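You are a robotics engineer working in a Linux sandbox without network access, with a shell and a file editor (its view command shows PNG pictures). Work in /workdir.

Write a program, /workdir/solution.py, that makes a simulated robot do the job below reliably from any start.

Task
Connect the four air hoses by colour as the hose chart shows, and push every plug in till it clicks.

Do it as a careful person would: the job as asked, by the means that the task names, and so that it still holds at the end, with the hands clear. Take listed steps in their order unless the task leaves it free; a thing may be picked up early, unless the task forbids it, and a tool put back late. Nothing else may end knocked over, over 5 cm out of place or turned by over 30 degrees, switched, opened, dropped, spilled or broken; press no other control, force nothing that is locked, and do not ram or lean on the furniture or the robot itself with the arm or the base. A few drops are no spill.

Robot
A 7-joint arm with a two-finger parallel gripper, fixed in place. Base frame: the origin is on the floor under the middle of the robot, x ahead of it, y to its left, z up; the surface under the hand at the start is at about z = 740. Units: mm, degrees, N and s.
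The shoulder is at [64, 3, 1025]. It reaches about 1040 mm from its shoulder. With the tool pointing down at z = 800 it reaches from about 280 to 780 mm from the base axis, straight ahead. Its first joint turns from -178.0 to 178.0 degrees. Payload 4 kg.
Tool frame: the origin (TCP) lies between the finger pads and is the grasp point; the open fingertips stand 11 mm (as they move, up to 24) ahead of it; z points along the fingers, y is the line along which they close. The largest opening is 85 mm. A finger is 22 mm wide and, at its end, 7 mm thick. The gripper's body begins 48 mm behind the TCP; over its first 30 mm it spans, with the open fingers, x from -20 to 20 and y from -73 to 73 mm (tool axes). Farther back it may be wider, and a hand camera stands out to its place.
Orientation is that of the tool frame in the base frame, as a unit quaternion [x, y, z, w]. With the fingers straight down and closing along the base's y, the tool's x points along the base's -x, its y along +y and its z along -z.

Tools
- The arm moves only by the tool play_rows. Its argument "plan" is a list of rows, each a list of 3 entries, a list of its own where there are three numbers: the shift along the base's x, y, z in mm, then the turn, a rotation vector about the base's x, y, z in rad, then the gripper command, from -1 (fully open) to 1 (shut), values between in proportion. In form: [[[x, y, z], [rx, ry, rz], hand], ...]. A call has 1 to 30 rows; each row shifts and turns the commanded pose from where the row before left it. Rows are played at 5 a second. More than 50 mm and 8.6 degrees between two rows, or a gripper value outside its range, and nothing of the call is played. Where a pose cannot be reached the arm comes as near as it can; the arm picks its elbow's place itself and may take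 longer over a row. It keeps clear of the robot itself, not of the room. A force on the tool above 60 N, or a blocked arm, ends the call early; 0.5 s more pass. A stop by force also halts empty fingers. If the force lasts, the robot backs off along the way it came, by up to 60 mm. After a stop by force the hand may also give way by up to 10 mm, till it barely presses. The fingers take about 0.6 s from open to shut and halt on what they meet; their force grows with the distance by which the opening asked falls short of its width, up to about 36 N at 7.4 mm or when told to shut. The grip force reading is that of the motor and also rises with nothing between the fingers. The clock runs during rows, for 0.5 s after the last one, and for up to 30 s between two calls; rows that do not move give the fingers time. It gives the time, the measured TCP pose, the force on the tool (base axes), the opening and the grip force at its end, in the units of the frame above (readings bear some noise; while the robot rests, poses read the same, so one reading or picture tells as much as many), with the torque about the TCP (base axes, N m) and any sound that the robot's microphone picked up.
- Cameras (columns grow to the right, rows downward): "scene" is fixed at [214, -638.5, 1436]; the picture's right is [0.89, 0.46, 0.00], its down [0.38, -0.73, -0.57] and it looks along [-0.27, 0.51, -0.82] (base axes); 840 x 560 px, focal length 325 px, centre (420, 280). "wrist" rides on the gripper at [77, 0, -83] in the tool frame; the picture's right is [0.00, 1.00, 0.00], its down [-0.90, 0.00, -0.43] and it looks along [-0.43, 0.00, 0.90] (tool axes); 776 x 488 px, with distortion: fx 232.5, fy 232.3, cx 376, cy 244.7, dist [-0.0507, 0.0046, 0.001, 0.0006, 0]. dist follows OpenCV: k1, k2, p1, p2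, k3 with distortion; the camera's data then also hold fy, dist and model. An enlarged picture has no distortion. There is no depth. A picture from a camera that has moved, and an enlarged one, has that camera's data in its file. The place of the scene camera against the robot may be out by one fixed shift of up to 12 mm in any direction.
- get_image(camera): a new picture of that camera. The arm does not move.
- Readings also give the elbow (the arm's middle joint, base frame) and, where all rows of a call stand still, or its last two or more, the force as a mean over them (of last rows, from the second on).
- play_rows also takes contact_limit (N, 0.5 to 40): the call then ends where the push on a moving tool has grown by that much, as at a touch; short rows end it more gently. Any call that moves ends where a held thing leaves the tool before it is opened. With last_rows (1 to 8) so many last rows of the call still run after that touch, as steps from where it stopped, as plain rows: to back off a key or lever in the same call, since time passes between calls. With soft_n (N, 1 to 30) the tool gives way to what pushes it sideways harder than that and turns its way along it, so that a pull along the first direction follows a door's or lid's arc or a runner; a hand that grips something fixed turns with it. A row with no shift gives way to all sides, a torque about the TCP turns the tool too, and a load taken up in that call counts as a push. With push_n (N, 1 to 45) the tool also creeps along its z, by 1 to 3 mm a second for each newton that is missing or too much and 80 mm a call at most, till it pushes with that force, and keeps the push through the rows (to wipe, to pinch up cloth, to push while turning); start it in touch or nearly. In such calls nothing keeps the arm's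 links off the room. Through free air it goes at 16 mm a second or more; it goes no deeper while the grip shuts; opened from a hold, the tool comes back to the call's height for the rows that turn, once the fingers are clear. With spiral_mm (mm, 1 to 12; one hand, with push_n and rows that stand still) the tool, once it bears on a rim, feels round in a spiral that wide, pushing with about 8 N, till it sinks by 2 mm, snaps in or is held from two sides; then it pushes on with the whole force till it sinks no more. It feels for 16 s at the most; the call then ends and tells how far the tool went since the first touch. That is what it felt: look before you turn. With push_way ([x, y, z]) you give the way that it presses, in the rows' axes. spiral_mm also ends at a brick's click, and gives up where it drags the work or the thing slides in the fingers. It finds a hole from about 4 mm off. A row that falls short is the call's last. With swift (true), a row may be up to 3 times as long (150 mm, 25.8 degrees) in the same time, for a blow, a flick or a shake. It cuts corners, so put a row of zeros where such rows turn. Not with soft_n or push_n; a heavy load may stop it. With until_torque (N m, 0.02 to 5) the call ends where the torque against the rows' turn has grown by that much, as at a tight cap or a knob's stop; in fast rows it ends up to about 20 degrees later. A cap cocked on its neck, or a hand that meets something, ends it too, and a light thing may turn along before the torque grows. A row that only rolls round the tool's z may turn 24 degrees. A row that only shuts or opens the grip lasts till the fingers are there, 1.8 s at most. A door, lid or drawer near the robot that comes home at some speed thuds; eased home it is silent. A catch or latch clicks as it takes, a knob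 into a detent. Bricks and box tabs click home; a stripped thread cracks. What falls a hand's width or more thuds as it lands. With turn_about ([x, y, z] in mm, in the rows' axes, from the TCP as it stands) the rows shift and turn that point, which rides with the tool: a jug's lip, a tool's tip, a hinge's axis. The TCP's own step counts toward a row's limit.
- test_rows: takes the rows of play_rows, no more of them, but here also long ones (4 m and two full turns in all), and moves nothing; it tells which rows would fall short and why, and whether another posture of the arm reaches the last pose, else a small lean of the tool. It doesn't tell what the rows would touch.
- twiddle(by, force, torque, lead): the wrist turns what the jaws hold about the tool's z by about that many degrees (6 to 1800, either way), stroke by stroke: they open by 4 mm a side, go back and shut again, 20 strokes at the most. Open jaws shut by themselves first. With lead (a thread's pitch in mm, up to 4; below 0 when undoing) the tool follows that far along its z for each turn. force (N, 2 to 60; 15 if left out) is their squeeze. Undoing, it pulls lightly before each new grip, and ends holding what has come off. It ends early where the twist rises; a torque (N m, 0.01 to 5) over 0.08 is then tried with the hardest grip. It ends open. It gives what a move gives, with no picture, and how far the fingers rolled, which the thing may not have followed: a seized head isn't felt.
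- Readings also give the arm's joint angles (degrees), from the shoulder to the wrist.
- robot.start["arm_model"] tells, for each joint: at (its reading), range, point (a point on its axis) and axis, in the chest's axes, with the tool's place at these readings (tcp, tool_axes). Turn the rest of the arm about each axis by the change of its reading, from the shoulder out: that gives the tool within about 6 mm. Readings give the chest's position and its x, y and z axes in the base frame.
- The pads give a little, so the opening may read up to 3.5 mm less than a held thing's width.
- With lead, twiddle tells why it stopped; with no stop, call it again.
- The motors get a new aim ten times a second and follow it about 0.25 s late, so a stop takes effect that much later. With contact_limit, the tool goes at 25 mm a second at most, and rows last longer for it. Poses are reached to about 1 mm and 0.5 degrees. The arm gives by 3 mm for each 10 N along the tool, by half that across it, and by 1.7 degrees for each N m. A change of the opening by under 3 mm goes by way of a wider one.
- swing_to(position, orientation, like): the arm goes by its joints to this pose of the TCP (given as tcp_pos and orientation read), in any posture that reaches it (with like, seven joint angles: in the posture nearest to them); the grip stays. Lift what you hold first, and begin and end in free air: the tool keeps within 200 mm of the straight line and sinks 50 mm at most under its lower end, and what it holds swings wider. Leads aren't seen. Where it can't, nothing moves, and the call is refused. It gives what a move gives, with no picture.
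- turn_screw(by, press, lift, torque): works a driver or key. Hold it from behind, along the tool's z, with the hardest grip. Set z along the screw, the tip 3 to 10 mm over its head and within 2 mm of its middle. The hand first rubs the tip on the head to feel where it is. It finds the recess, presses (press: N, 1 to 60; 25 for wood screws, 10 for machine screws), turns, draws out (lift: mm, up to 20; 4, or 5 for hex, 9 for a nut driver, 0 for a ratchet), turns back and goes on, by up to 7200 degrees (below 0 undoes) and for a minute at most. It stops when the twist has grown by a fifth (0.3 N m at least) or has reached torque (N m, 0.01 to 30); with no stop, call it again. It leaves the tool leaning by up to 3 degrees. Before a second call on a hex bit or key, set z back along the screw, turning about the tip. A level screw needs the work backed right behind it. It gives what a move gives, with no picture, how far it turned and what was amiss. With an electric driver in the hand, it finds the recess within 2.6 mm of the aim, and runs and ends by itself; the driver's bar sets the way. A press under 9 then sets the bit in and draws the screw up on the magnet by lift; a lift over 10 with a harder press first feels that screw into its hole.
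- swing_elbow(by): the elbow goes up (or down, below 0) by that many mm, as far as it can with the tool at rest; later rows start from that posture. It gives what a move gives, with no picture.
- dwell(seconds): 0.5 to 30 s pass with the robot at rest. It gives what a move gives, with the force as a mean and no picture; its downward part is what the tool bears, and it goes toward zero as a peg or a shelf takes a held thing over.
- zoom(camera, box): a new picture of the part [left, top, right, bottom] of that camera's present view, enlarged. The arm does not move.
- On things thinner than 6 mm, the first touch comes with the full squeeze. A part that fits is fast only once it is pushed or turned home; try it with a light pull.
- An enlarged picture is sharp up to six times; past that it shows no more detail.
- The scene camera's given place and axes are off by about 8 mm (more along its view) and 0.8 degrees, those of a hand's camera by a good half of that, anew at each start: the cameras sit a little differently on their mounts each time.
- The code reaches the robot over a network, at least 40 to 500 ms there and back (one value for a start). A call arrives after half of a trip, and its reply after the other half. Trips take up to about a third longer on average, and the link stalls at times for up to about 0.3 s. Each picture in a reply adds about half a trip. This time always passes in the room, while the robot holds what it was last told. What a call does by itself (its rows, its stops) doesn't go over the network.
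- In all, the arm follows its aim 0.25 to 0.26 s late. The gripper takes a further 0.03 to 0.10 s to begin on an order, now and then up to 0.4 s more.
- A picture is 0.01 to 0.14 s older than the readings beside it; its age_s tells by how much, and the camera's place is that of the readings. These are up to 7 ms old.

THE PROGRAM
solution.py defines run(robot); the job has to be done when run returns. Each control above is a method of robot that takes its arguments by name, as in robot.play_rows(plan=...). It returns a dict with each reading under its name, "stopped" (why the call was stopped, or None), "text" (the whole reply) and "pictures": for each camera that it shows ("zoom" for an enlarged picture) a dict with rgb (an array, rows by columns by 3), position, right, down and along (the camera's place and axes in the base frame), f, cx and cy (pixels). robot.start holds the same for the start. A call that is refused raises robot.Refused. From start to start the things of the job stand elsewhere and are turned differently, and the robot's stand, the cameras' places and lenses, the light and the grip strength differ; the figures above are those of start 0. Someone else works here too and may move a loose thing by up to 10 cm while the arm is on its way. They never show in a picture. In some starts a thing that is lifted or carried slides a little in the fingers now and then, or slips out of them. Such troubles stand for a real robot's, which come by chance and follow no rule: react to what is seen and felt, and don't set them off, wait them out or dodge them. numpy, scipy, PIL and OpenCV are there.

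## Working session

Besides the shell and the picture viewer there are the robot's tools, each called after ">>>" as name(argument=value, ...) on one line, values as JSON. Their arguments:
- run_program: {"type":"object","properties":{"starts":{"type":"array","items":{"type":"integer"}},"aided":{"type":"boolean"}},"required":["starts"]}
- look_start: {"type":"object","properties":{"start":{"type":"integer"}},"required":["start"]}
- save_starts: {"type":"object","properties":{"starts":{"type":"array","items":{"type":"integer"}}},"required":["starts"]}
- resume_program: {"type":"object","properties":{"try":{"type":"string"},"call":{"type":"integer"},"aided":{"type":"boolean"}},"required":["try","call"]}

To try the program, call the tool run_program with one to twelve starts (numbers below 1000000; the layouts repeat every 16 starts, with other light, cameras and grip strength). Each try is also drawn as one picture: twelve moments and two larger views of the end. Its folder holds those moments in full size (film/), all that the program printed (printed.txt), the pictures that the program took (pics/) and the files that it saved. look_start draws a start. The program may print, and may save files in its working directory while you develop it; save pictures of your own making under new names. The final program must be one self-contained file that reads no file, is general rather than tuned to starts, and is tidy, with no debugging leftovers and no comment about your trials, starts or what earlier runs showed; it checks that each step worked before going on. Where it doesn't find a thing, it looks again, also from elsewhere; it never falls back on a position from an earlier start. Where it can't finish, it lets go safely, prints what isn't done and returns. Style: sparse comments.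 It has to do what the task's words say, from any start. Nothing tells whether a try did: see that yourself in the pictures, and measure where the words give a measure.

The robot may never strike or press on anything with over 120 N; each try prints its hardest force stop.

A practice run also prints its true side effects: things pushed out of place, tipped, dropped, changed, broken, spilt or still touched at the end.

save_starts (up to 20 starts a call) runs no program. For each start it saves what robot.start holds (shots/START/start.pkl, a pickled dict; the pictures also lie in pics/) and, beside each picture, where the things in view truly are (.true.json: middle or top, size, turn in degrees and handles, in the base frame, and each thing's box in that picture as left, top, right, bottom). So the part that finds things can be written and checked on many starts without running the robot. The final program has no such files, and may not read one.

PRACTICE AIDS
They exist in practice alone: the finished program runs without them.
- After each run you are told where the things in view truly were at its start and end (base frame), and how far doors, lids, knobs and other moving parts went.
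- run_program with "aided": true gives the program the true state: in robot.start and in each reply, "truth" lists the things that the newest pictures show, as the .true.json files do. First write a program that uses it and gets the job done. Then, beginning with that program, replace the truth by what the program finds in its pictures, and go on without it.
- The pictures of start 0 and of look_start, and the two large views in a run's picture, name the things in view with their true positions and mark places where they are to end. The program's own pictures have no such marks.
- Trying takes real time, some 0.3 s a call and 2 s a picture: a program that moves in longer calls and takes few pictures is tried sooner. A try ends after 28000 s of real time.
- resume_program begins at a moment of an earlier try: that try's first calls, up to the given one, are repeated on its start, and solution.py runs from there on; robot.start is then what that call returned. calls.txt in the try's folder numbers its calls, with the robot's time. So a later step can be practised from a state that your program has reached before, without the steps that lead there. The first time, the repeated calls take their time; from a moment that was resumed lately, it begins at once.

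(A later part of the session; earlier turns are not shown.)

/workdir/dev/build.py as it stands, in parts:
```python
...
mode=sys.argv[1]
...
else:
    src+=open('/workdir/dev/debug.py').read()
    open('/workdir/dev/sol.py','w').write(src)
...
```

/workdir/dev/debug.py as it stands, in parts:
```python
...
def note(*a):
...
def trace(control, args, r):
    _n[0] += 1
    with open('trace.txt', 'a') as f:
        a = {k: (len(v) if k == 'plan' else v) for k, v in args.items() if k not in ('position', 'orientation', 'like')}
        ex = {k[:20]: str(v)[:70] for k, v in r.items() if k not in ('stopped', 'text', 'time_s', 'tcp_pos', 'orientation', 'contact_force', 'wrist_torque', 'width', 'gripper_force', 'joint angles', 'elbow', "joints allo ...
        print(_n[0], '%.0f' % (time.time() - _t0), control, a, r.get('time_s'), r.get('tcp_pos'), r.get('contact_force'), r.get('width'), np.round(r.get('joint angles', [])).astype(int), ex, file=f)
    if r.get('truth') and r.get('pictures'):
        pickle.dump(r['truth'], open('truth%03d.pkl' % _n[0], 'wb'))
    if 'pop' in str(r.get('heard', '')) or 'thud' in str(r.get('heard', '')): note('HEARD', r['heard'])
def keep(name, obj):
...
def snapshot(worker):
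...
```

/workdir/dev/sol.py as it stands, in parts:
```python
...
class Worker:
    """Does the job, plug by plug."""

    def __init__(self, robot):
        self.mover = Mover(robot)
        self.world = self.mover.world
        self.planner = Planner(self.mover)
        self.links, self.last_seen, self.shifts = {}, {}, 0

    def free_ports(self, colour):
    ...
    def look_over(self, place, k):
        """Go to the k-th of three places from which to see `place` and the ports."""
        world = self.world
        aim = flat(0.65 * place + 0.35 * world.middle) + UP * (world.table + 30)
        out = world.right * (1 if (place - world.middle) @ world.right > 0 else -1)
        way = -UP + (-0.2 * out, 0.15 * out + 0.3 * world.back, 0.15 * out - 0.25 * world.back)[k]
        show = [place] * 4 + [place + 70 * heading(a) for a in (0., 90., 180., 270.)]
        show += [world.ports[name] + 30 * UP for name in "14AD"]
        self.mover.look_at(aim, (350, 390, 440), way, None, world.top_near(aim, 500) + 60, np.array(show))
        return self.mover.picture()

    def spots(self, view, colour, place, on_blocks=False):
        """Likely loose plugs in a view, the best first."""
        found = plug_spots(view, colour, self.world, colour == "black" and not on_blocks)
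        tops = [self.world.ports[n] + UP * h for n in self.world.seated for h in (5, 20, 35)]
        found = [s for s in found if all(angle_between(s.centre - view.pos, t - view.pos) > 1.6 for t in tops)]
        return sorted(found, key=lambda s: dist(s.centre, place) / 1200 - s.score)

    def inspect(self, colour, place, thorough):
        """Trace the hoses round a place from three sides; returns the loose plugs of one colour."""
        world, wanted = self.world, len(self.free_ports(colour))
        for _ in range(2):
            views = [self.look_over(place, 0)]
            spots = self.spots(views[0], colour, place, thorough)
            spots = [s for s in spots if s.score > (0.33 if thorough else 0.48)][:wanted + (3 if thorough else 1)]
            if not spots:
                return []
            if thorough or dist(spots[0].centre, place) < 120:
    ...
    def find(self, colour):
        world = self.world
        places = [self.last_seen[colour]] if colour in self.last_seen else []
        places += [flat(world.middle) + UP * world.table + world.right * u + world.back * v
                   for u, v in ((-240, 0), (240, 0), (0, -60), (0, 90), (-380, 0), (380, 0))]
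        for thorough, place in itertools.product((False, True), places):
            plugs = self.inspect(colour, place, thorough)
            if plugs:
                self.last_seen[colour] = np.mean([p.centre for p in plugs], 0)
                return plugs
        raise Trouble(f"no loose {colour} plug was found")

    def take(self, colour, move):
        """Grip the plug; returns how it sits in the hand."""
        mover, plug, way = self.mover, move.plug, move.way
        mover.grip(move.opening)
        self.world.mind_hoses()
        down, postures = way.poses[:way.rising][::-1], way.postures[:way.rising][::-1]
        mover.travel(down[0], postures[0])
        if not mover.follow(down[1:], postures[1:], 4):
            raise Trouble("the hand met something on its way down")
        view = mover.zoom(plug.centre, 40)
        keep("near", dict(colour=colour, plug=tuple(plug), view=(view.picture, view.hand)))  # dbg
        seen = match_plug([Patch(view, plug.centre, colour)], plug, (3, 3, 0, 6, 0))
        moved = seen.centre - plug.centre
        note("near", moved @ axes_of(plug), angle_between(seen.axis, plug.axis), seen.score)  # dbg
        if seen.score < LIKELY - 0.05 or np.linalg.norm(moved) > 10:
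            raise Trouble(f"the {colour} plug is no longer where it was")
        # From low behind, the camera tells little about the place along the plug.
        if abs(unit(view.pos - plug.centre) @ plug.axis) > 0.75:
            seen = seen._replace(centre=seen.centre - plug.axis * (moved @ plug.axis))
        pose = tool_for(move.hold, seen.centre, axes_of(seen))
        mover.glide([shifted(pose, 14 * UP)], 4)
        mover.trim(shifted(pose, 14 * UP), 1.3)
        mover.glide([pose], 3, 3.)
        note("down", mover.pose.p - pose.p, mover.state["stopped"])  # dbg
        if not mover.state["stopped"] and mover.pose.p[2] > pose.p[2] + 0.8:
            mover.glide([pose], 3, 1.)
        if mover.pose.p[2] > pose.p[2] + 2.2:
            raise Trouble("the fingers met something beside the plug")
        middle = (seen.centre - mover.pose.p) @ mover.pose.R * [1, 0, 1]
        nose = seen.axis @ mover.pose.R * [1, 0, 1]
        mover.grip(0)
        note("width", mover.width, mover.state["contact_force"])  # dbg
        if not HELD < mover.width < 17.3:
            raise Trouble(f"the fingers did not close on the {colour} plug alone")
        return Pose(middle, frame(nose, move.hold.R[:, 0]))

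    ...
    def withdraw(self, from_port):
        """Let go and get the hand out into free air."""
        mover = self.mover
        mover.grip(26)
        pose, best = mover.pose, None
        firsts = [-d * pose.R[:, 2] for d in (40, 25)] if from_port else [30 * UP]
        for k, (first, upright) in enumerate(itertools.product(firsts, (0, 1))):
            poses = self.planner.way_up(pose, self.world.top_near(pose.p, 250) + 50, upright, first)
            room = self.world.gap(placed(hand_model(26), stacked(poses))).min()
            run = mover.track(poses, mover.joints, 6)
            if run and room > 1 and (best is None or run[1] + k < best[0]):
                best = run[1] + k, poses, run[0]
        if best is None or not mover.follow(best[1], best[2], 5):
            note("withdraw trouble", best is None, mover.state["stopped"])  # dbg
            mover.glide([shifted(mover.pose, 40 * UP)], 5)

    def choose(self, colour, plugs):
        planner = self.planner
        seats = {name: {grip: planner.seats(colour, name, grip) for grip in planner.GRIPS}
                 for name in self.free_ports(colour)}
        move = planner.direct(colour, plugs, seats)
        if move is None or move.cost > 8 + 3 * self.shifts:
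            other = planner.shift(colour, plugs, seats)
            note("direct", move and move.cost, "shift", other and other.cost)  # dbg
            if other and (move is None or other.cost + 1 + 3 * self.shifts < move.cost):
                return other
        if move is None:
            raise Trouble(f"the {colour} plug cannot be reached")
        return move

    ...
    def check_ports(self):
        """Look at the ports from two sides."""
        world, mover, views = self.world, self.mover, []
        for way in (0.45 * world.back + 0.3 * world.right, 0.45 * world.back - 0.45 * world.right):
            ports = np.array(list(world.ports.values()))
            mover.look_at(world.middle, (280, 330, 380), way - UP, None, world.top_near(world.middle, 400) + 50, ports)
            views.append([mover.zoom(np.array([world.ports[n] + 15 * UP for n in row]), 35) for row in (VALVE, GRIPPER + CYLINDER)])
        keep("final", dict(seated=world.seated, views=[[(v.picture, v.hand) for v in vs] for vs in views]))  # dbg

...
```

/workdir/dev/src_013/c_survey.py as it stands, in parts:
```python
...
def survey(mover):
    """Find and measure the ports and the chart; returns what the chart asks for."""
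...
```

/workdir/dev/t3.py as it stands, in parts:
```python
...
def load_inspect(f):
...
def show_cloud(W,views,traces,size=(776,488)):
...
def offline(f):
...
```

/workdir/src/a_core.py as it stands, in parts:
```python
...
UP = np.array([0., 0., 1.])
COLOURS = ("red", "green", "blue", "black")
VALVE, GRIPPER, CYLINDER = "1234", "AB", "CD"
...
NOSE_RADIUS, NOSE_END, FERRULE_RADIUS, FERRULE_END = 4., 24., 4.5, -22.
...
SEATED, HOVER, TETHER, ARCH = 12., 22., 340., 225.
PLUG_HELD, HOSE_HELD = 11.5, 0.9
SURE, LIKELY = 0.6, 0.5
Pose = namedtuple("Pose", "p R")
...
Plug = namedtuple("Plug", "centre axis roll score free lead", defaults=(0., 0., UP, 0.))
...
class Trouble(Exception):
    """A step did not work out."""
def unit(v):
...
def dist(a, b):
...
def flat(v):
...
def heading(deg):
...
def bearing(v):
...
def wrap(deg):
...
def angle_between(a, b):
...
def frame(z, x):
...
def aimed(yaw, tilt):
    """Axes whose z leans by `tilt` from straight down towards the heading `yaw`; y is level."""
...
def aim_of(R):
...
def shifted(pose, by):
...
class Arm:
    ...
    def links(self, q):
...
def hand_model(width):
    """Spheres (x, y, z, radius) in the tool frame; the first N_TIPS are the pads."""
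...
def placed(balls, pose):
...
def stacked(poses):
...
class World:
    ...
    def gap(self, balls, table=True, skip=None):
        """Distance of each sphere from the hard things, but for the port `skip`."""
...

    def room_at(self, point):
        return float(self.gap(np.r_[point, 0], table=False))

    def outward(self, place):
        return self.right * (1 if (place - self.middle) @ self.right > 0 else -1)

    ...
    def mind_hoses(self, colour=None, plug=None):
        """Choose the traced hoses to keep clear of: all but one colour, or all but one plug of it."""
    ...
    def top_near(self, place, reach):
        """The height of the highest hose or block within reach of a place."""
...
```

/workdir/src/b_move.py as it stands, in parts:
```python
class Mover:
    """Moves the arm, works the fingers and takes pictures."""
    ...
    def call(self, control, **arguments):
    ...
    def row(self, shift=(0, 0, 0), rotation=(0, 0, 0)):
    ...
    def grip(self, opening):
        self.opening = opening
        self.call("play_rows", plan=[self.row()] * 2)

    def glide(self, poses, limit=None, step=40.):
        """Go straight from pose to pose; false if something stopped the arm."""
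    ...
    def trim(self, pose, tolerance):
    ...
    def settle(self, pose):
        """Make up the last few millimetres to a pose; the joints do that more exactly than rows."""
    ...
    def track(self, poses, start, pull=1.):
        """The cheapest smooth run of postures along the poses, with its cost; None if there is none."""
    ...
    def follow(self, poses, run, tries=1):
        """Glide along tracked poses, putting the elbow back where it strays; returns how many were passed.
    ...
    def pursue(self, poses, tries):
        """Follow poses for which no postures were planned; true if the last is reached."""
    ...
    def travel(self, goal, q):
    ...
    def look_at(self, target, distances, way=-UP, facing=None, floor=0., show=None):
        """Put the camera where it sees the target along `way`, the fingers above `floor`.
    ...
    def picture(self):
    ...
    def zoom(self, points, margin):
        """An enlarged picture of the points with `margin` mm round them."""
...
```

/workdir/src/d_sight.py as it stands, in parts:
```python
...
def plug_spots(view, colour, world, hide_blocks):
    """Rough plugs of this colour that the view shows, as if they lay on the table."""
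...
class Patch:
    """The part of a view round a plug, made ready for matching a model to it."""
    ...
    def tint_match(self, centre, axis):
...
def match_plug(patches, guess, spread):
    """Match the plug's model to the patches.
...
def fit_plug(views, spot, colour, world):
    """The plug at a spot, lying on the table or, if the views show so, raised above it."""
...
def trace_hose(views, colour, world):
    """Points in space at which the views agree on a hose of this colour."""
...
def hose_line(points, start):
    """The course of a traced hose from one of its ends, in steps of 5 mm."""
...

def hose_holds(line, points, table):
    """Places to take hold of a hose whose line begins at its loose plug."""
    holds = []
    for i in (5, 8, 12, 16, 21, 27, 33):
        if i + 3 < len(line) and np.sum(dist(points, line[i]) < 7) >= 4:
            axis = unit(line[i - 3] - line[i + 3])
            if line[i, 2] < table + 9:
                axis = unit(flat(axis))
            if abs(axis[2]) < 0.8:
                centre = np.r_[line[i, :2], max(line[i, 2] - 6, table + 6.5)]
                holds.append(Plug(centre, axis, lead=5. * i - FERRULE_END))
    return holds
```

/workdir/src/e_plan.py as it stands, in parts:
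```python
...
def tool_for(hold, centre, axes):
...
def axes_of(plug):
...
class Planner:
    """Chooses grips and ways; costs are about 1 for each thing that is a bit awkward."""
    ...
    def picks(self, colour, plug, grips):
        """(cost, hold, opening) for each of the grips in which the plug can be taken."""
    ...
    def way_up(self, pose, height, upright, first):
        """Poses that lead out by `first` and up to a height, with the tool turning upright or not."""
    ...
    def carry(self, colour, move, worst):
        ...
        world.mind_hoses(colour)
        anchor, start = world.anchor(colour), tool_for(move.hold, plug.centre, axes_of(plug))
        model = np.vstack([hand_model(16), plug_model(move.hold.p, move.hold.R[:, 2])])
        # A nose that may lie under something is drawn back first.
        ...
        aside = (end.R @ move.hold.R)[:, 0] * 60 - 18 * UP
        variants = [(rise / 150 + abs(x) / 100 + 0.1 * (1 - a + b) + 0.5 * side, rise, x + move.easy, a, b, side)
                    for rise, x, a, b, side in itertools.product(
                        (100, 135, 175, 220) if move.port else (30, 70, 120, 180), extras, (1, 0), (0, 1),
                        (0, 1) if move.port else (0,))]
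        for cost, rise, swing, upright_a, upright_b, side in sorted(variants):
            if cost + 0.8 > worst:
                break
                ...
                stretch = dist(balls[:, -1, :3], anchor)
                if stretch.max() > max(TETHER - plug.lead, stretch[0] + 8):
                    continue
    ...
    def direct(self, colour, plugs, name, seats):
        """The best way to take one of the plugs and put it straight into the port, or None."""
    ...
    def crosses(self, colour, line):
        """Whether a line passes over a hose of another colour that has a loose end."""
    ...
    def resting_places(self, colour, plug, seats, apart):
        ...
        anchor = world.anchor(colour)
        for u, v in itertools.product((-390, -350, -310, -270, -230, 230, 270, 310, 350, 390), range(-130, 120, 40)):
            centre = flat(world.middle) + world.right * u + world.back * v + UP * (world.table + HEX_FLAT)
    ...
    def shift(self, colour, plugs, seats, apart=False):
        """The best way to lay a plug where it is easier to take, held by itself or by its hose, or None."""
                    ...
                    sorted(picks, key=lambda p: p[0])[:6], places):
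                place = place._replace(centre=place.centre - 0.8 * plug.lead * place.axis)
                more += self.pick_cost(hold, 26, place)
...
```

```bash
cd /workdir && cat > src/f_work.py <<'E'


class Worker:
    """Does the job, plug by plug."""

    def __init__(self, robot):
        self.mover = Mover(robot)
        self.world = self.mover.world
        self.planner = Planner(self.mover)
        self.links, self.last_seen, self.shifts = {}, {}, 0

    def free_ports(self, colour):
        return [name for name in self.links[colour] if name not in self.world.seated]

    def next_port(self, colour):
        """A first end goes to the port on the hose's own side, so the other is not dragged among the blocks."""
        out = self.world.outward(self.last_seen[colour])
        return max(self.free_ports(colour), key=lambda name: self.world.ports[name] @ out)

    def look_over(self, place, k):
        """Go to the k-th of three places from which to see `place` and the ports."""
        world = self.world
        aim = flat(0.65 * place + 0.35 * world.middle) + UP * (world.table + 30)
        out = world.outward(place)
        way = -UP + (-0.2 * out, 0.15 * out + 0.3 * world.back, 0.15 * out - 0.25 * world.back)[k]
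        show = [place] * 4 + [place + 70 * heading(a) for a in (0., 90., 180., 270.)]
        show += [world.ports[name] + 30 * UP for name in "14AD"]
        self.mover.look_at(aim, (350, 390, 430, 480), way, None, world.top_near(aim, 500) + 50, np.array(show))
        return self.mover.picture()

    def spots(self, view, colour, place, on_blocks=False):
        """Likely loose plugs in a view, the best first."""
        found = plug_spots(view, colour, self.world, colour == "black" and not on_blocks)
        tops = [self.world.ports[n] + UP * h for n in self.world.seated for h in (5, 20, 35)]
        found = [s for s in found if all(angle_between(s.centre - view.pos, t - view.pos) > 1.6 for t in tops)]
        return sorted(found, key=lambda s: dist(s.centre, place) / 1200 - s.score)

    def inspect(self, colour, place, thorough):
        """Trace the hoses round a place from three sides; returns the loose plugs of one colour."""
        world, wanted = self.world, len(self.free_ports(colour))
        for _ in range(2):
            views = [self.look_over(place, 0)]
            spots = self.spots(views[0], colour, place, thorough)
            spots = [s for s in spots if s.score > (0.33 if thorough else 0.48)][:wanted + (3 if thorough else 1)]
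            if not spots and wanted == 2:
                return []
            if thorough or not spots or dist(spots[0].centre, place) < 120:
                break
            place = spots[0].centre
        close = [(spot, []) for spot in spots if dist(spot.centre, place) < 330]
        for k in range(3):
            if k:
                views.append(self.look_over(place, k))
            for spot, zooms in close:
                ray = unit(views[0].pos - spot.centre)
                zooms.append(self.mover.zoom(np.array([spot.centre, spot.centre + 60 * ray]), 42))
        world.traces = {c: trace_hose(views, c, world) for c in COLOURS}
        plugs = [fit_plug(zooms, spot, colour, world) for spot, zooms in close]
        note("inspect", colour, *[tell(world, p) for p in plugs], {c: (len(p), int(p[:, 2].max(initial=0))) for c, p in world.traces.items()})  # dbg
        keep("inspect", dict(colour=colour, place=place, views=[(v.picture, v.hand) for v in views], close=[(tuple(s), [(v.picture, v.hand) for v in z]) for s, z in close], seated=dict(world.seated), joints=self.mover.joints))  # dbg
        for other in COLOURS:
            if other != colour and self.free_ports(other):
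                seen = [s for s in self.spots(views[0], other, place) if s.score > 0.7][:2]
                if seen:
                    self.last_seen[other] = seen[0].centre
                    ends = [s.centre + t * s.axis for s in seen for t in (-21, -16, 16, 21)]
                    world.traces[other] = np.vstack([world.traces[other], ends])
        world.mind_hoses()
        found = []
        for plug in sorted(plugs, key=lambda p: -p.score):
            loose = all(dist(plug.centre, world.ports[n] + SEATED * UP) > 12 for n in world.seated)
            if plug.score > LIKELY and loose and all(dist(plug.centre, p.centre) > 12 for p in found):
                found.append(plug)
        return found[:wanted]

    def loose_part(self, colour):
        """The course of a hose that is plugged in at one end, from its other end on."""
        anchor = self.world.anchor(colour)
        return [] if anchor is None else hose_line(self.world.traces[colour], anchor)[::-1]

    def find(self, colour):
        """The loose plugs of a colour; none if only the hose that leads to one can be made out."""
        world = self.world
        places = [self.last_seen[colour]] if colour in self.last_seen else []
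        places += [flat(world.middle) + UP * world.table + world.right * u + world.back * v
                   for u, v in ((-240, 0), (240, 0), (0, -60), (0, 90), (-380, 0), (380, 0))]
        for thorough, place in itertools.product((False, True), places):
            plugs = self.inspect(colour, place, thorough)
            line = [] if plugs else self.loose_part(colour)
            if len(line) > 45:
                self.last_seen[colour] = flat(line[0]) + UP * world.table
                plugs = self.inspect(colour, self.last_seen[colour], True)
                if not plugs and len(self.loose_part(colour)) > 45:
                    return []
            if plugs:
                self.last_seen[colour] = np.mean([p.centre for p in plugs], 0)
                return plugs
        raise Trouble(f"no loose {colour} plug was found")

    def look_closely(self, colour, plug):
        """The plug as it shows from just above."""
        view = self.mover.zoom(plug.centre, 40)
        keep("near", dict(colour=colour, plug=tuple(plug), view=(view.picture, view.hand)))  # dbg
        if plug.lead:
            return plug
        patch = Patch(view, plug.centre, colour)
        seen = match_plug([patch], plug, (3, 3, 0, 6, 0))
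        moved = seen.centre - plug.centre
        note("near", moved @ axes_of(plug), angle_between(seen.axis, plug.axis), seen.score)  # dbg
        if seen.score < LIKELY - 0.05 or np.linalg.norm(moved) > 10:
            if patch.tint_match(plug.centre[None], plug.axis[None])[0] < 0.3:
                raise Trouble(f"the {colour} plug is no longer where it was")
            return plug
        # From low behind, the camera tells little about the place along the plug.
        if abs(unit(view.pos - plug.centre) @ plug.axis) > 0.75:
            return seen._replace(centre=seen.centre - plug.axis * (moved @ plug.axis))
        return seen

    def take(self, colour, move):
        """Grip the plug or its hose; returns how it sits in the hand."""
        mover, way = self.mover, move.way
        mover.grip(move.opening)
        self.world.mind_hoses()
        down, postures = way.poses[way.rising:0:-1], way.postures[way.rising:0:-1]
        mover.travel(down[0], postures[0])
        if mover.follow(down[1:], postures[1:], 2) < len(down) - 1:
            raise Trouble("the hand met something on its way down")
        seen = self.look_closely(colour, move.plug)
        pose = tool_for(move.hold, seen.centre, axes_of(seen))
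        mover.glide([shifted(pose, 14 * UP)], 4)
        mover.trim(shifted(pose, 14 * UP), 1.3)
        mover.glide([pose], 3, 3.)
        note("down", mover.pose.p - pose.p, mover.state["stopped"])  # dbg
        if not mover.state["stopped"] and mover.pose.p[2] > pose.p[2] + 0.8:
            mover.glide([pose], 3, 1.)
        if mover.pose.p[2] > pose.p[2] + 2.2:
            raise Trouble("the fingers met something beside the plug")
        middle = (seen.centre - mover.pose.p) @ mover.pose.R * [1, 0, 1]
        nose = seen.axis @ mover.pose.R * [1, 0, 1]
        mover.grip(0)
        note("width", mover.width, mover.force)  # dbg
        if not self.holds(move):
            raise Trouble(f"the fingers did not close on the {colour} end alone")
        return Pose(middle, frame(nose, move.hold.R[:, 0]))

    def holds(self, move):
        low, high = HOSE_WIDTHS if move.plug.lead else PLUG_WIDTHS
        return low < self.mover.width < high

    def clicked(self, since):
        events = [s for s in self.mover.sounds[since:] if "snap" in s or "click" in s or "pop" in s]
        return bool(events) and "pop" not in events[-1]

    def push(self, force, **options):
        self.mover.call("play_rows", plan=[self.mover.row()] * 8, push_n=force, push_way=[0, 0, -1], **options)
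        note("pushed", force, (self.mover.pose.p - self.aim.p) @ self.aim.R, self.mover.force, self.mover.sounds[-1:], self.mover.state["stopped"], self.mover.width)  # dbg

    def insert(self, colour, move, hold):
        mover, yaw = self.mover, aim_of(move.end.R @ move.hold.R)[0]
        seat = self.planner.seat(hold, move.port, yaw)
        self.aim = Pose(seat.p, aimed(yaw, 0))  # dbg
        hover, since = shifted(seat, HOVER * UP), len(mover.sounds)

        def stuck():
            off = mover.pose.p - seat.p
            return not self.clicked(since) and self.holds(move) and abs(off[2]) < 7 and np.hypot(*off[:2]) < 9

        for spiral in (5, 9):
            mover.settle(hover)
            view = mover.zoom(np.array([self.world.ports[move.port], self.world.ports[move.port] + 50 * UP]), 22)  # dbg
            keep("hover", dict(colour=colour, hold=tuple(hold), pose=tuple(mover.pose), name=move.port, width=mover.width, view=(view.picture, view.hand)))  # dbg
            note("hover", mover.pose.p - hover.p)  # dbg
            mover.glide([shifted(seat, 4 * UP)], 4, 2.)
            note("touch", (mover.pose.p - seat.p) @ aimed(yaw, 0), mover.force)  # dbg
            self.push(14, spiral_mm=spiral)
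            if stuck():
                self.push(20)
            if self.clicked(since):
                self.world.plug_in(move.port, colour)
                note("SEATED", move.port)  # dbg
                return
            mover.glide([shifted(mover.pose, UP * (hover.p[2] - mover.pose.p[2]))], 15, 5.)
            if not self.holds(move):
                break
        raise Trouble(f"the {colour} plug did not click into port {move.port}")

    def lay(self, pose):
        """Lower what is held from just above the table till it lies."""
        self.mover.glide([shifted(pose, -10.5 * UP)], 2.5, 2.)

    def climb_out(self, firsts):
        """Rise till no hose can still hang on the hand; false if something holds it."""
        mover, world, best = self.mover, self.world, None
        height = max(world.top_near(mover.pose.p, 250) + 50, world.middle[2] + (ARCH + 30) * bool(world.seated))
        for k, (first, upright) in enumerate(itertools.product(firsts, (0, 1))):
            poses = self.planner.way_up(mover.pose, height, upright, first)
            room = world.gap(placed(hand_model(26), stacked(poses))).min()
            run = mover.track(poses, mover.joints, 6)
            cost = k + (run[1] if run else 100) + 50 * (room < 1)
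            if best is None or cost < best[0]:
                best = cost, poses, run and run[0]
        return mover.follow(best[1], best[2], 3) == len(best[1])

    def unhook(self):
        """Give way to a hose that pulls on the hand, and move out from under it."""
        mover = self.mover
        pull = mover.force
        note("UNHOOK", pull, mover.state["wrist_torque"], mover.state["stopped"])  # dbg
        if np.linalg.norm(pull) > 2:
            slack = shifted(mover.pose, 35 * unit(pull))
            lever = np.cross(pull, mover.state["wrist_torque"])
            mover.glide([slack, shifted(slack, -60 * unit(flat(lever)))], 4)

    def withdraw(self, from_port):
        """Let go and get the hand out into free air."""
        self.mover.grip(26)
        firsts = [-d * self.mover.pose.R[:, 2] for d in (40, 25)] if from_port else [30 * UP]
        for _ in range(5):
            if self.climb_out(firsts):
                break
            self.unhook()
            firsts = [10 * UP]

    def perform(self, colour, move):
        """Take a hose's end to its port or resting place; if that fails, lay it back."""
        mover, way, back, at_port = self.mover, move.way, [], False
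        note("PLAN", colour, move.port, "cost", move.cost, "lean", round(np.degrees(np.arcsin(move.hold.R[2, 2]))), "flip", int(np.sign(move.hold.R[0, 2])), "lead", move.plug.lead, "from", tell(self.world, move.plug), "to", tell(self.world, Plug(move.end.p + move.end.R @ move.hold.p, (move.end.R @ move.hold.R)[:, 0 if move.port else 2])), "easy", round(move.easy), "top", round(max(q.p[2] for q in way.poses) - self.world.middle[2]))  # dbg
        try:
            hold = self.take(colour, move)
            back = [shifted(mover.pose, 10 * UP)]
            passed = mover.follow(way.poses, way.postures, 6)
            back = way.poses[1:passed][::-1] + back
            if not self.holds(move):
                self.last_seen[colour] = flat(mover.pose.p) + UP * self.world.table
                raise Trouble(f"the {colour} end slipped in the fingers")
            if passed < len(way.poses):
                raise Trouble(f"the {colour} end was held up on its way")
            if move.port:
                self.insert(colour, move, hold)
                self.shifts, at_port = 0, True
            else:
                self.lay(move.end)
                self.last_seen[colour] = move.end.p
                self.shifts += 1
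        except Trouble:
            self.planner.failed.append((move.plug.centre, move.hold.R[:, 2]))
            if back and mover.width > HOSE_WIDTHS[0] and mover.pursue(back, 6):
                self.lay(back[-1])
                self.last_seen[colour] = move.plug.centre
            raise
        finally:
            self.withdraw(at_port)

    def choose_shift(self, colour, plugs, seats, apart=False):
        """The best way to move a loose end into the open: by its plug or else by its hose."""
        move = self.planner.shift(colour, plugs, seats, apart)
        if move is None or move.cost > 7:
            points = self.world.traces[colour]
            lines = [hose_line(points, p.centre + FERRULE_END * p.axis) for p in plugs] or [self.loose_part(colour)[6:]]
            holds = [hold for line in lines for hold in hose_holds(line, points, self.world.table)]
            other = self.planner.shift(colour, holds, seats, apart)
            note("shift", move and move.cost, "drag", other and other.cost)  # dbg
            if other and (move is None or other.cost + 1 < move.cost):
                return other
        return move

    def advance(self, colour):
        """Put an end of the hose into its port, or lay it where that gets easier."""
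        snapshot(self)  # dbg
        plugs = self.find(colour)
        name = self.next_port(colour)
        seats = self.planner.seats(colour, name)
        move = self.planner.direct(colour, plugs, name, seats)
        least = min([ways[0][0] for ways in seats.values() if ways], default=0) + 3 * self.shifts
        if move is None or move.cost > least + 7:
            other = self.choose_shift(colour, plugs, seats)
            note("direct", move and move.cost, "least", least, "shift", other and other.cost)  # dbg
            if other and (move is None or other.cost + least + 2 < move.cost):
                move = other
        if move is None:
            raise Trouble(f"the {colour} plug cannot be reached")
        self.perform(colour, move)

    def connect(self, colour, left):
        """Work on a hose till only `left` of its ends are loose."""
        self.shifts = 0
        for _ in range(7):
            if len(self.free_ports(colour)) > left:
                try:
                    self.advance(colour)
                except Trouble as trouble:
                    note("TROUBLE", trouble)  # dbg
                    continue

    def put_by(self, colour):
        """Leave a hose's second end out in the open; false if it stays in the way of another hose."""
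        snapshot(self)  # dbg
        planner = self.planner
        try:
            plugs = self.find(colour)
            if plugs and self.world.room_at(plugs[0].centre) > 90:
                if not planner.crosses(colour, self.world.traces[colour]):
                    return True
            move = self.choose_shift(colour, plugs, planner.seats(colour, self.next_port(colour)), True)
            if move:
                self.perform(colour, move)
            return bool(move)
        except Trouble as trouble:
            note("TROUBLE", trouble)  # dbg
            return True

    def check_ports(self):
        """Look at the ports from two sides."""
        world, mover, views = self.world, self.mover, []
        for way in (0.45 * world.back + 0.3 * world.right, 0.45 * world.back - 0.45 * world.right):
            ports = np.array(list(world.ports.values()))
            mover.look_at(world.middle, (280, 330, 380, 430), way - UP, None, world.top_near(world.middle, 400) + 50, ports)
            views.append([mover.zoom(np.array([world.ports[n] + 15 * UP for n in row]), 35) for row in (VALVE, GRIPPER + CYLINDER)])
        keep("final", dict(seated=world.seated, views=[[(v.picture, v.hand) for v in vs] for vs in views]))  # dbg

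    def work(self):
        self.mover.grip(28)
        self.links = survey(self.mover)
        keep("world", dict(ports=self.world.ports, back=self.world.back, chart=self.world.chart, mount=self.mover.mount, links=self.links))  # dbg
        self.connect_all()

    def connect_all(self):
        """All first ends go in before any hose arches over the blocks; short spans come before long ones."""
        order = sorted(COLOURS, key=lambda c: dist(*(self.world.ports[name] for name in self.links[c])) // 20)
        for colour in order:
            self.connect(colour, 1)
            if len(self.free_ports(colour)) == 1 and not self.put_by(colour) and colour in order[:2]:
                self.connect(colour, 0)
        for colour in order:
            self.connect(colour, 0)
        self.check_ports()


def run(robot):
    worker = Worker(robot)
    worker.work()
    print(sorted(worker.world.seated))
E
python3 - <<'E'
def sub(f,a,b,n=1):
    s=open(f).read(); assert a in s,(f,a); open(f,'w').write(s.replace(a,b,n))
A='/workdir/src/a_core.py'
sub(A,'PLUG_HELD, HOSE_HELD = 11.5, 0.9','PLUG_WIDTHS, HOSE_WIDTHS = (11.5, 17.3), (0.9, 10.)')
sub(A,'''    def room_at(self''','''    def plug_in(self, name, colour):
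        """Note a seated plug; a finished hose counts as an upright arch till it is seen again."""
        other = self.anchor(colour)
        self.seated[name] = colour
        if other is not None:
            t = np.linspace(0, np.pi, 60)[:, None]
            span = flat(self.ports[name] - other)
            self.traces[colour] = other + span * (1 - np.cos(t)) / 2 + UP * (ARCH - 34) * np.sin(t)

    def room_at(self''')
open('/workdir/dev/debug.py','a').write('''def tell(world, p):
    d = p.centre - world.ports['1']
    return '(%.0f,%.0f,%.0f|%.0f,%.0f|%.2f)' % (d @ world.right, d @ world.back, p.centre[2] - world.table, wrap(bearing(p.axis) - bearing(world.right)), np.degrees(np.arcsin(p.axis[2])), p.score)
''')
E
cat > dev/t5.py <<'E'
import sys; sys.path.insert(0,'/workdir/dev')
from t3 import *
for f in sys.argv[1:]:
    t=time.time();w,c,plugs=offline(f);t1=time.time()
    print(f,c,[tell(w.world,p) for p in plugs],list(w.world.seated),'%.1fs'%(t1-t))
    plugs=plugs[:len(w.free_ports(c))]
    w.last_seen[c]=plugs[0].centre if plugs else w.world.middle
    w.find=lambda c:plugs
    def perform(colour,move):
        note("PLAN", colour, move.port, "cost", move.cost, "lean", round(np.degrees(np.arcsin(move.hold.R[2, 2]))), "flip", int(np.sign(move.hold.R[0, 2])), "lead", move.plug.lead, "from", tell(w.world, move.plug), "to", tell(w.world, Plug(move.end.p + move.end.R @ move.hold.p, (move.end.R @ move.hold.R)[:, 0 if move.port else 2])), "easy", round(move.easy), "top", round(max(q.p[2] for q in move.way.poses) - w.world.middle[2]))
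    w.perform=perform;sol.snapshot=lambda w:0
    try: w.advance(c)
    except Trouble as e: print('T',e)
    print('   %.1fs'%(time.time()-t1))
E
python3 dev/build.py dev && python3 dev/t5.py runs/013_start3/inspect_{045,078,112,144,304,453}.pkl runs/013_start1/inspect_{044,075,132,174,294,484,563}.pkl
```

```text
runs/013_start3/inspect_045.pkl red ['(-128,-100,7|-3,0|0.73)', '(-130,-145,7|-3,0|0.75)'] [] 4.4s
[0] PLAN red A cost 1.95 lean 55 flip 1 lead 0.0 from (-130,-145,7|-3,0|0.75) to (-34,-160,90|36,-0|0.00) easy 93 top 100
   1.5s
runs/013_start3/inspect_078.pkl red ['(-113,-102,7|62,0|0.73)'] ['A'] 8.3s
[0] PLAN red 2 cost 2.62 lean 55 flip 1 lead 0.0 from (-113,-102,7|62,0|0.73) to (60,0,90|-14,-0|0.00) easy -3 top 100
   1.9s
runs/013_start3/inspect_112.pkl green ['(386,-147,7|154,0|0.70)', '(406,-107,7|154,-0|0.69)'] ['A', '2'] 4.7s
[0] PLAN green D cost 3.86 lean 22 flip 1 lead 0.0 from (386,-147,7|154,0|0.70) to (211,-159,91|156,0|0.00) easy -64 top 100
   2.3s
runs/013_start3/inspect_144.pkl green ['(389,-98,7|60,0|0.68)'] ['A', '2', 'D'] 8.9s
[0] direct 8.49 least 0.0 shift 2.09
[0] PLAN green None cost 2.09 lean 30 flip 1 lead 0.0 from (389,-98,7|60,0|0.68) to (439,-49,17|16,-0|0.00) easy 0 top 30
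   3.9s
runs/013_start3/inspect_304.pkl blue ['(-72,-149,20|118,-42|0.65)'] ['A', '2', 'D', '3', 'C'] 4.8s
[0] shift None drag None
[0] direct None least 0.0 shift None
T the blue plug cannot be reached
   3.4s
runs/013_start3/inspect_453.pkl black ['(250,-186,7|19,0|0.56)'] ['A', '2', 'D', '3', 'C', 'B'] 7.1s
[0] shift None drag None
[0] direct None least 0.0 shift None
T the black plug cannot be reached
   2.0s
runs/013_start1/inspect_044.pkl red ['(-160,-120,7|26,0|0.68)', '(-144,-151,7|31,0|0.68)'] [] 5.0s
[0] PLAN red A cost 1.82 lean 55 flip 1 lead 0.0 from (-160,-120,7|26,0|0.68) to (-35,-160,90|-55,-0|0.00) easy -116 top 100
   2.1s
runs/013_start1/inspect_075.pkl red ['(-107,-163,7|119,0|0.73)'] ['A'] 3.5s
[0] direct None least 0.0 shift 1.44
[0] PLAN red None cost 1.44 lean -25 flip 1 lead 0.0 from (-107,-163,7|119,0|0.73) to (-261,-170,17|165,0|0.00) easy 0 top 30
   2.8s
runs/013_start1/inspect_132.pkl green ['(223,-93,7|-145,0|0.67)', '(198,-55,7|-145,0|0.69)'] ['A', '2'] 4.7s
[0] direct 7.98 least 0.0 shift 1.68
[0] PLAN green None cost 1.68 lean 0 flip 1 lead 0.0 from (223,-93,7|-145,0|0.67) to (319,-210,17|135,0|0.00) easy 0 top 30
   8.3s
runs/013_start1/inspect_174.pkl green ['(190,-52,7|-175,0|0.69)'] ['A', '2', 'D'] 7.9s
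[0] shift None drag 3.75
[0] direct None least 0.0 shift 3.75
[0] PLAN green None cost 3.75 lean 0 flip 1 lead 62.0 from (249,-53,6|168,0|0.00) to (311,-197,17|-15,0|0.00) easy 0 top 30
   3.9s
runs/013_start1/inspect_294.pkl blue ['(-43,-72,10|59,-16|0.65)'] ['A', '2', 'D', 'C'] 7.8s
[0] PLAN blue 1 cost 10.11 lean 35 flip 1 lead 0.0 from (-43,-72,10|59,-16|0.65) to (0,0,90|-175,-0|0.00) easy 75 top 220
   1.9s
runs/013_start1/inspect_484.pkl blue ['(-16,-59,7|167,0|0.55)'] ['A', '2', 'D', 'C'] 8.2s
[0] shift None drag 5.02
[0] direct None least 0.0 shift 5.02
[0] PLAN blue None cost 5.02 lean 25 flip 1 lead 47.0 from (25,-76,6|127,-0|0.00) to (-114,-104,17|-135,-0|0.00) easy 0 top 120
   2.6s
runs/013_start1/inspect_563.pkl black ['(282,-209,7|-113,0|0.51)'] ['A', '2', 'D', 'C', '4'] 8.9s
[0] shift 11.93 drag 6.16
[0] direct 18.06 least 0.84 shift 6.16
[0] PLAN black None cost 6.16 lean 0 flip 1 lead 157.0 from (304,-60,6|-98,0|0.00) to (277,-82,17|15,0|0.00) easy 0 top 30
   4.4s
```

```bash
cd /workdir && sed -i 's/range(-130, 120, 40))/range(-100, 101, 40))/' src/e_plan.py && python3 dev/build.py dev && cat > dev/t6.py <<'E'
import sys; sys.path.insert(0,'/workdir/dev')
from t3 import *
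ims=[]
for f in sys.argv[1:]:
    w,c,plugs=offline(f);W=w.world
    _,d,views,close=load_inspect(f)
    plugs=plugs[:len(w.free_ports(c))]
    P=W.traces[c]
    lines=[hose_line(P,p.centre+FERRULE_END*p.axis) for p in plugs]
    lp=w.loose_part(c)
    print(f,c,len(P),[len(l) for l in lines],len(lp),lp[0]-W.ports['1'] if len(lp) else 0)
    for l in lines or [lp[6:]]:
        for h in hose_holds(l,P,W.table):
            pk=w.planner.picks(c,h,Planner.HOSE_GRIPS)
            print('  ',h.lead,tell(W,h),'%.0f'%dist(h.centre,W.anchor(c)) if W.anchor(c) is not None else '',{g[:2]:round(float(v[0]),1) for g,v in pk.items()})
    im=show_cloud(W,views,W.traces)
    for l in lines+[lp]:
        for p in l[::2]:
            cv2.circle(im,(int(((p-W.middle)@W.right+465)/1.2),int((292-(p-W.middle)@W.back)/1.2)),1,(255,255,0),-1)
    ims.append(im[100:])
cv2.imwrite('/workdir/dev/t.png',np.hstack(ims)[...,::-1])
E
python3 dev/t6.py runs/013_start3/inspect_{304,453}.pkl
```

```text
runs/013_start3/inspect_304.pkl blue 405 [70] 74 [-46.24 155.72 -52.15]
   102.0 (2,-188,42|165,4|0.00) 160 {}
   127.0 (23,-195,37|164,16|0.00) 143 {}
   157.0 (48,-202,27|157,11|0.00) 128 {}
runs/013_start3/inspect_453.pkl black 121 [6] 1 [-130.66   95.8    34.02]
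```

View /workdir/dev/t.png

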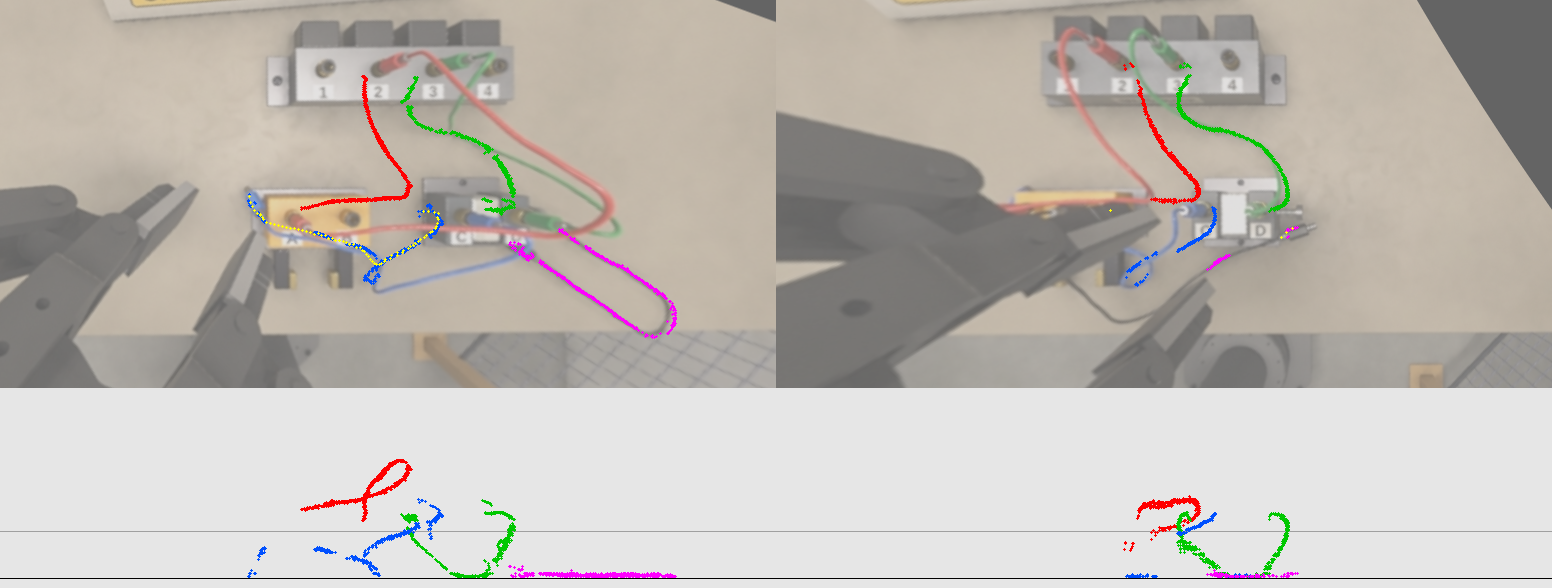

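```bash
cd /workdir && python3 - <<'E'
def sub(f,a,b,n=1):
    s=open(f).read(); assert a in s,(f,a); open(f,'w').write(s.replace(a,b,n))
D='src/d_sight.py'
s=open(D).read()
s=s[:s.index('def hose_holds')]+'''def hose_holds(line, points, world):
    """Places to take hold of a hose whose line begins at its loose plug."""
    holds = []
    for i in (5, 8, 11, 14, 18, 22, 27, 32, 38, 44):
        if i + 3 < len(line) and np.sum(dist(points, line[i]) < 7) >= 4:
            axis, floor = unit(line[i - 3] - line[i + 3]), world.floor_under(line[i], 16)
            if line[i, 2] < floor + 9:
                axis = unit(flat(axis))
            if abs(axis[2]) < 0.8 and line[i, 2] > floor - 4:
                centre = np.r_[line[i, :2], max(line[i, 2] - 6, floor + 6.8)]
                holds.append(Plug(centre, axis, lead=5. * i - FERRULE_END))
    return holds
'''
open(D,'w').write(s)
sub('src/a_core.py','''    def outward(self''','''    def floor_under(self, point, reach):
        """The height of the table or of the highest block within reach of a place."""
        return max([self.table] + [centre[2] + half[2] for centre, axes, half in self.boxes
                                   if (abs((point - centre) @ axes) < half + reach)[:2].all()])

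    def outward(self''')
P='src/e_plan.py'
sub(P,'''        variants = [(rise / 150 + abs(x) / 100 + 0.1 * (1 - a + b) + 0.5 * side, rise, x + move.easy, a, b, side)
                    for rise, x, a, b, side in itertools.product(
                        (100, 135, 175, 220) if move.port else (30, 70, 120, 180), extras, (1, 0), (0, 1),
                        (0, 1) if move.port else (0,))]
''','''        rises, sides = ((100, 135, 175, 220), (0, 1)) if move.port else ((30, 70, 120, 180), (0,))
        variants = [(abs(rise - 0.7 * plug.lead) / 150 + abs(x) / 100 + 0.1 * (1 - a + b) + 0.5 * side,
                     rise, x + move.easy, a, b, side)
                    for rise, x, a, b, side in itertools.product(rises, extras, (1, 0), (0, 1), sides)]
''')
sub(P,'max(TETHER - plug.lead, stretch[0] + 8)','max(TETHER - 0.8 * plug.lead, stretch[0] + 8)')
sub(P,'place = place._replace(centre=place.centre - 0.8 * plug.lead * place.axis)','place = place._replace(centre=place.centre - 0.7 * plug.lead * place.axis)')
W='src/f_work.py'
sub(W,'''    def look_over(self, place, k):
        """Go to the k-th of three places from which to see `place` and the ports."""''','''    def look_over(self, place, k, facing=None):
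        """Go to the k-th of three places from which to see `place` and the ports."""''')
sub(W,'''        self.mover.look_at(aim, (350, 390, 430, 480), way, None, world.top_near(aim, 500) + 50, np.array(show))
''','''        floor = world.top_near(aim, 500) + 50
        self.mover.look_at(aim, (350, 390, 430, 480), way, facing, floor, np.array(show) if facing is None else None)
''')
sub(W,'''    def loose_part(self''','''    def trace_more(self, place):
        """Add to the traces what the hand hid, by looking with it turned round."""
        facing = bearing(self.mover.pose.R[:, 0]) + 180
        views = [self.look_over(place, k, facing) for k in (2, 1, 0)]
        self.world.traces = {c: np.vstack([points, trace_hose(views, c, self.world)])
                             for c, points in self.world.traces.items()}
        self.world.mind_hoses()
        keep("more", dict(place=place, views=[(v.picture, v.hand) for v in views]))  # dbg

    def loose_part(self''')
sub(W,'''        if move is None or move.cost > 7:
            points = self.world.traces[colour]
''','''        if move is None or move.cost > 7:
            if len(self.loose_part(colour)) < 70:
                self.trace_more(self.last_seen[colour])
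            points = self.world.traces[colour]
''')
sub(W,'hose_holds(line, points, self.world.table)','hose_holds(line, points, self.world)')
sub('dev/t6.py','hose_holds(l,P,W.table)','hose_holds(l,P,W)')
sub('dev/t5.py','w.find=lambda c:plugs','w.find=lambda c:plugs;w.trace_more=lambda p:0')
E
python3 dev/build.py dev && python3 dev/t5.py runs/013_start3/inspect_304.pkl runs/013_start1/inspect_{174,484,563}.pkl; cat > dev/brief.sh <<'E'
#!/bin/bash
for d in "$@"; do echo "== $d"; grep -v -E "labels|chart|hover|touch|\] down .*None|\] width 1[3-6]|\] near|SEATED" $d/log.txt | sed -e "s/{'red.*//" -e 's/stopped in row [0-9]*: //' -e 's/; the commanded pose.*got//' -e 's/the force on the tool changed by as much as was asked/LIMIT/' -e 's/it sank and bears again, or is held from two sides/SANK/' -e 's/|0.00)/)/g' -e 's/ lead 0.0//' -e 's/  */ /g' | cut -c1-200; done
E
```

```text
runs/013_start3/inspect_304.pkl blue ['(-72,-149,20|118,-42|0.65)'] ['A', '2', 'D', '3', 'C'] 4.4s
[0] shift None drag 10.52
[0] direct None least 0.0 shift 10.52
[0] PLAN blue None cost 10.52 lean -25 flip -1 lead 212.0 from (79,-225,53|-176,-41|0.00) to (256,-102,17|-14,0|0.00) easy 0 top 180
   4.3s
runs/013_start1/inspect_174.pkl green ['(190,-52,7|-175,0|0.69)'] ['A', '2', 'D'] 6.0s
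[0] shift None drag 4.35
[0] direct None least 0.0 shift 4.35
[0] PLAN green None cost 4.35 lean 0 flip 1 lead 62.0 from (249,-53,7|168,0|0.00) to (349,-211,17|135,0|0.00) easy 0 top 30
   4.7s
runs/013_start1/inspect_484.pkl blue ['(-16,-59,7|167,0|0.55)'] ['A', '2', 'D', 'C'] 13.1s
[0] shift None drag 4.77
[0] direct None least 0.0 shift 4.77
[0] PLAN blue None cost 4.77 lean 25 flip 1 lead 47.0 from (25,-76,7|127,-0|0.00) to (-118,-117,17|-135,-0|0.00) easy 0 top 120
   4.6s
runs/013_start1/inspect_563.pkl black ['(282,-209,7|-113,0|0.51)'] ['A', '2', 'D', 'C', '4'] 13.6s
[0] shift 11.98 drag 7.25
[0] direct 18.06 least 0.84 shift 7.25
[0] PLAN black None cost 7.25 lean 0 flip 1 lead 157.0 from (304,-60,7|-98,0|0.00) to (332,-128,17|15,0|0.00) easy 0 top 120
   10.1s
```

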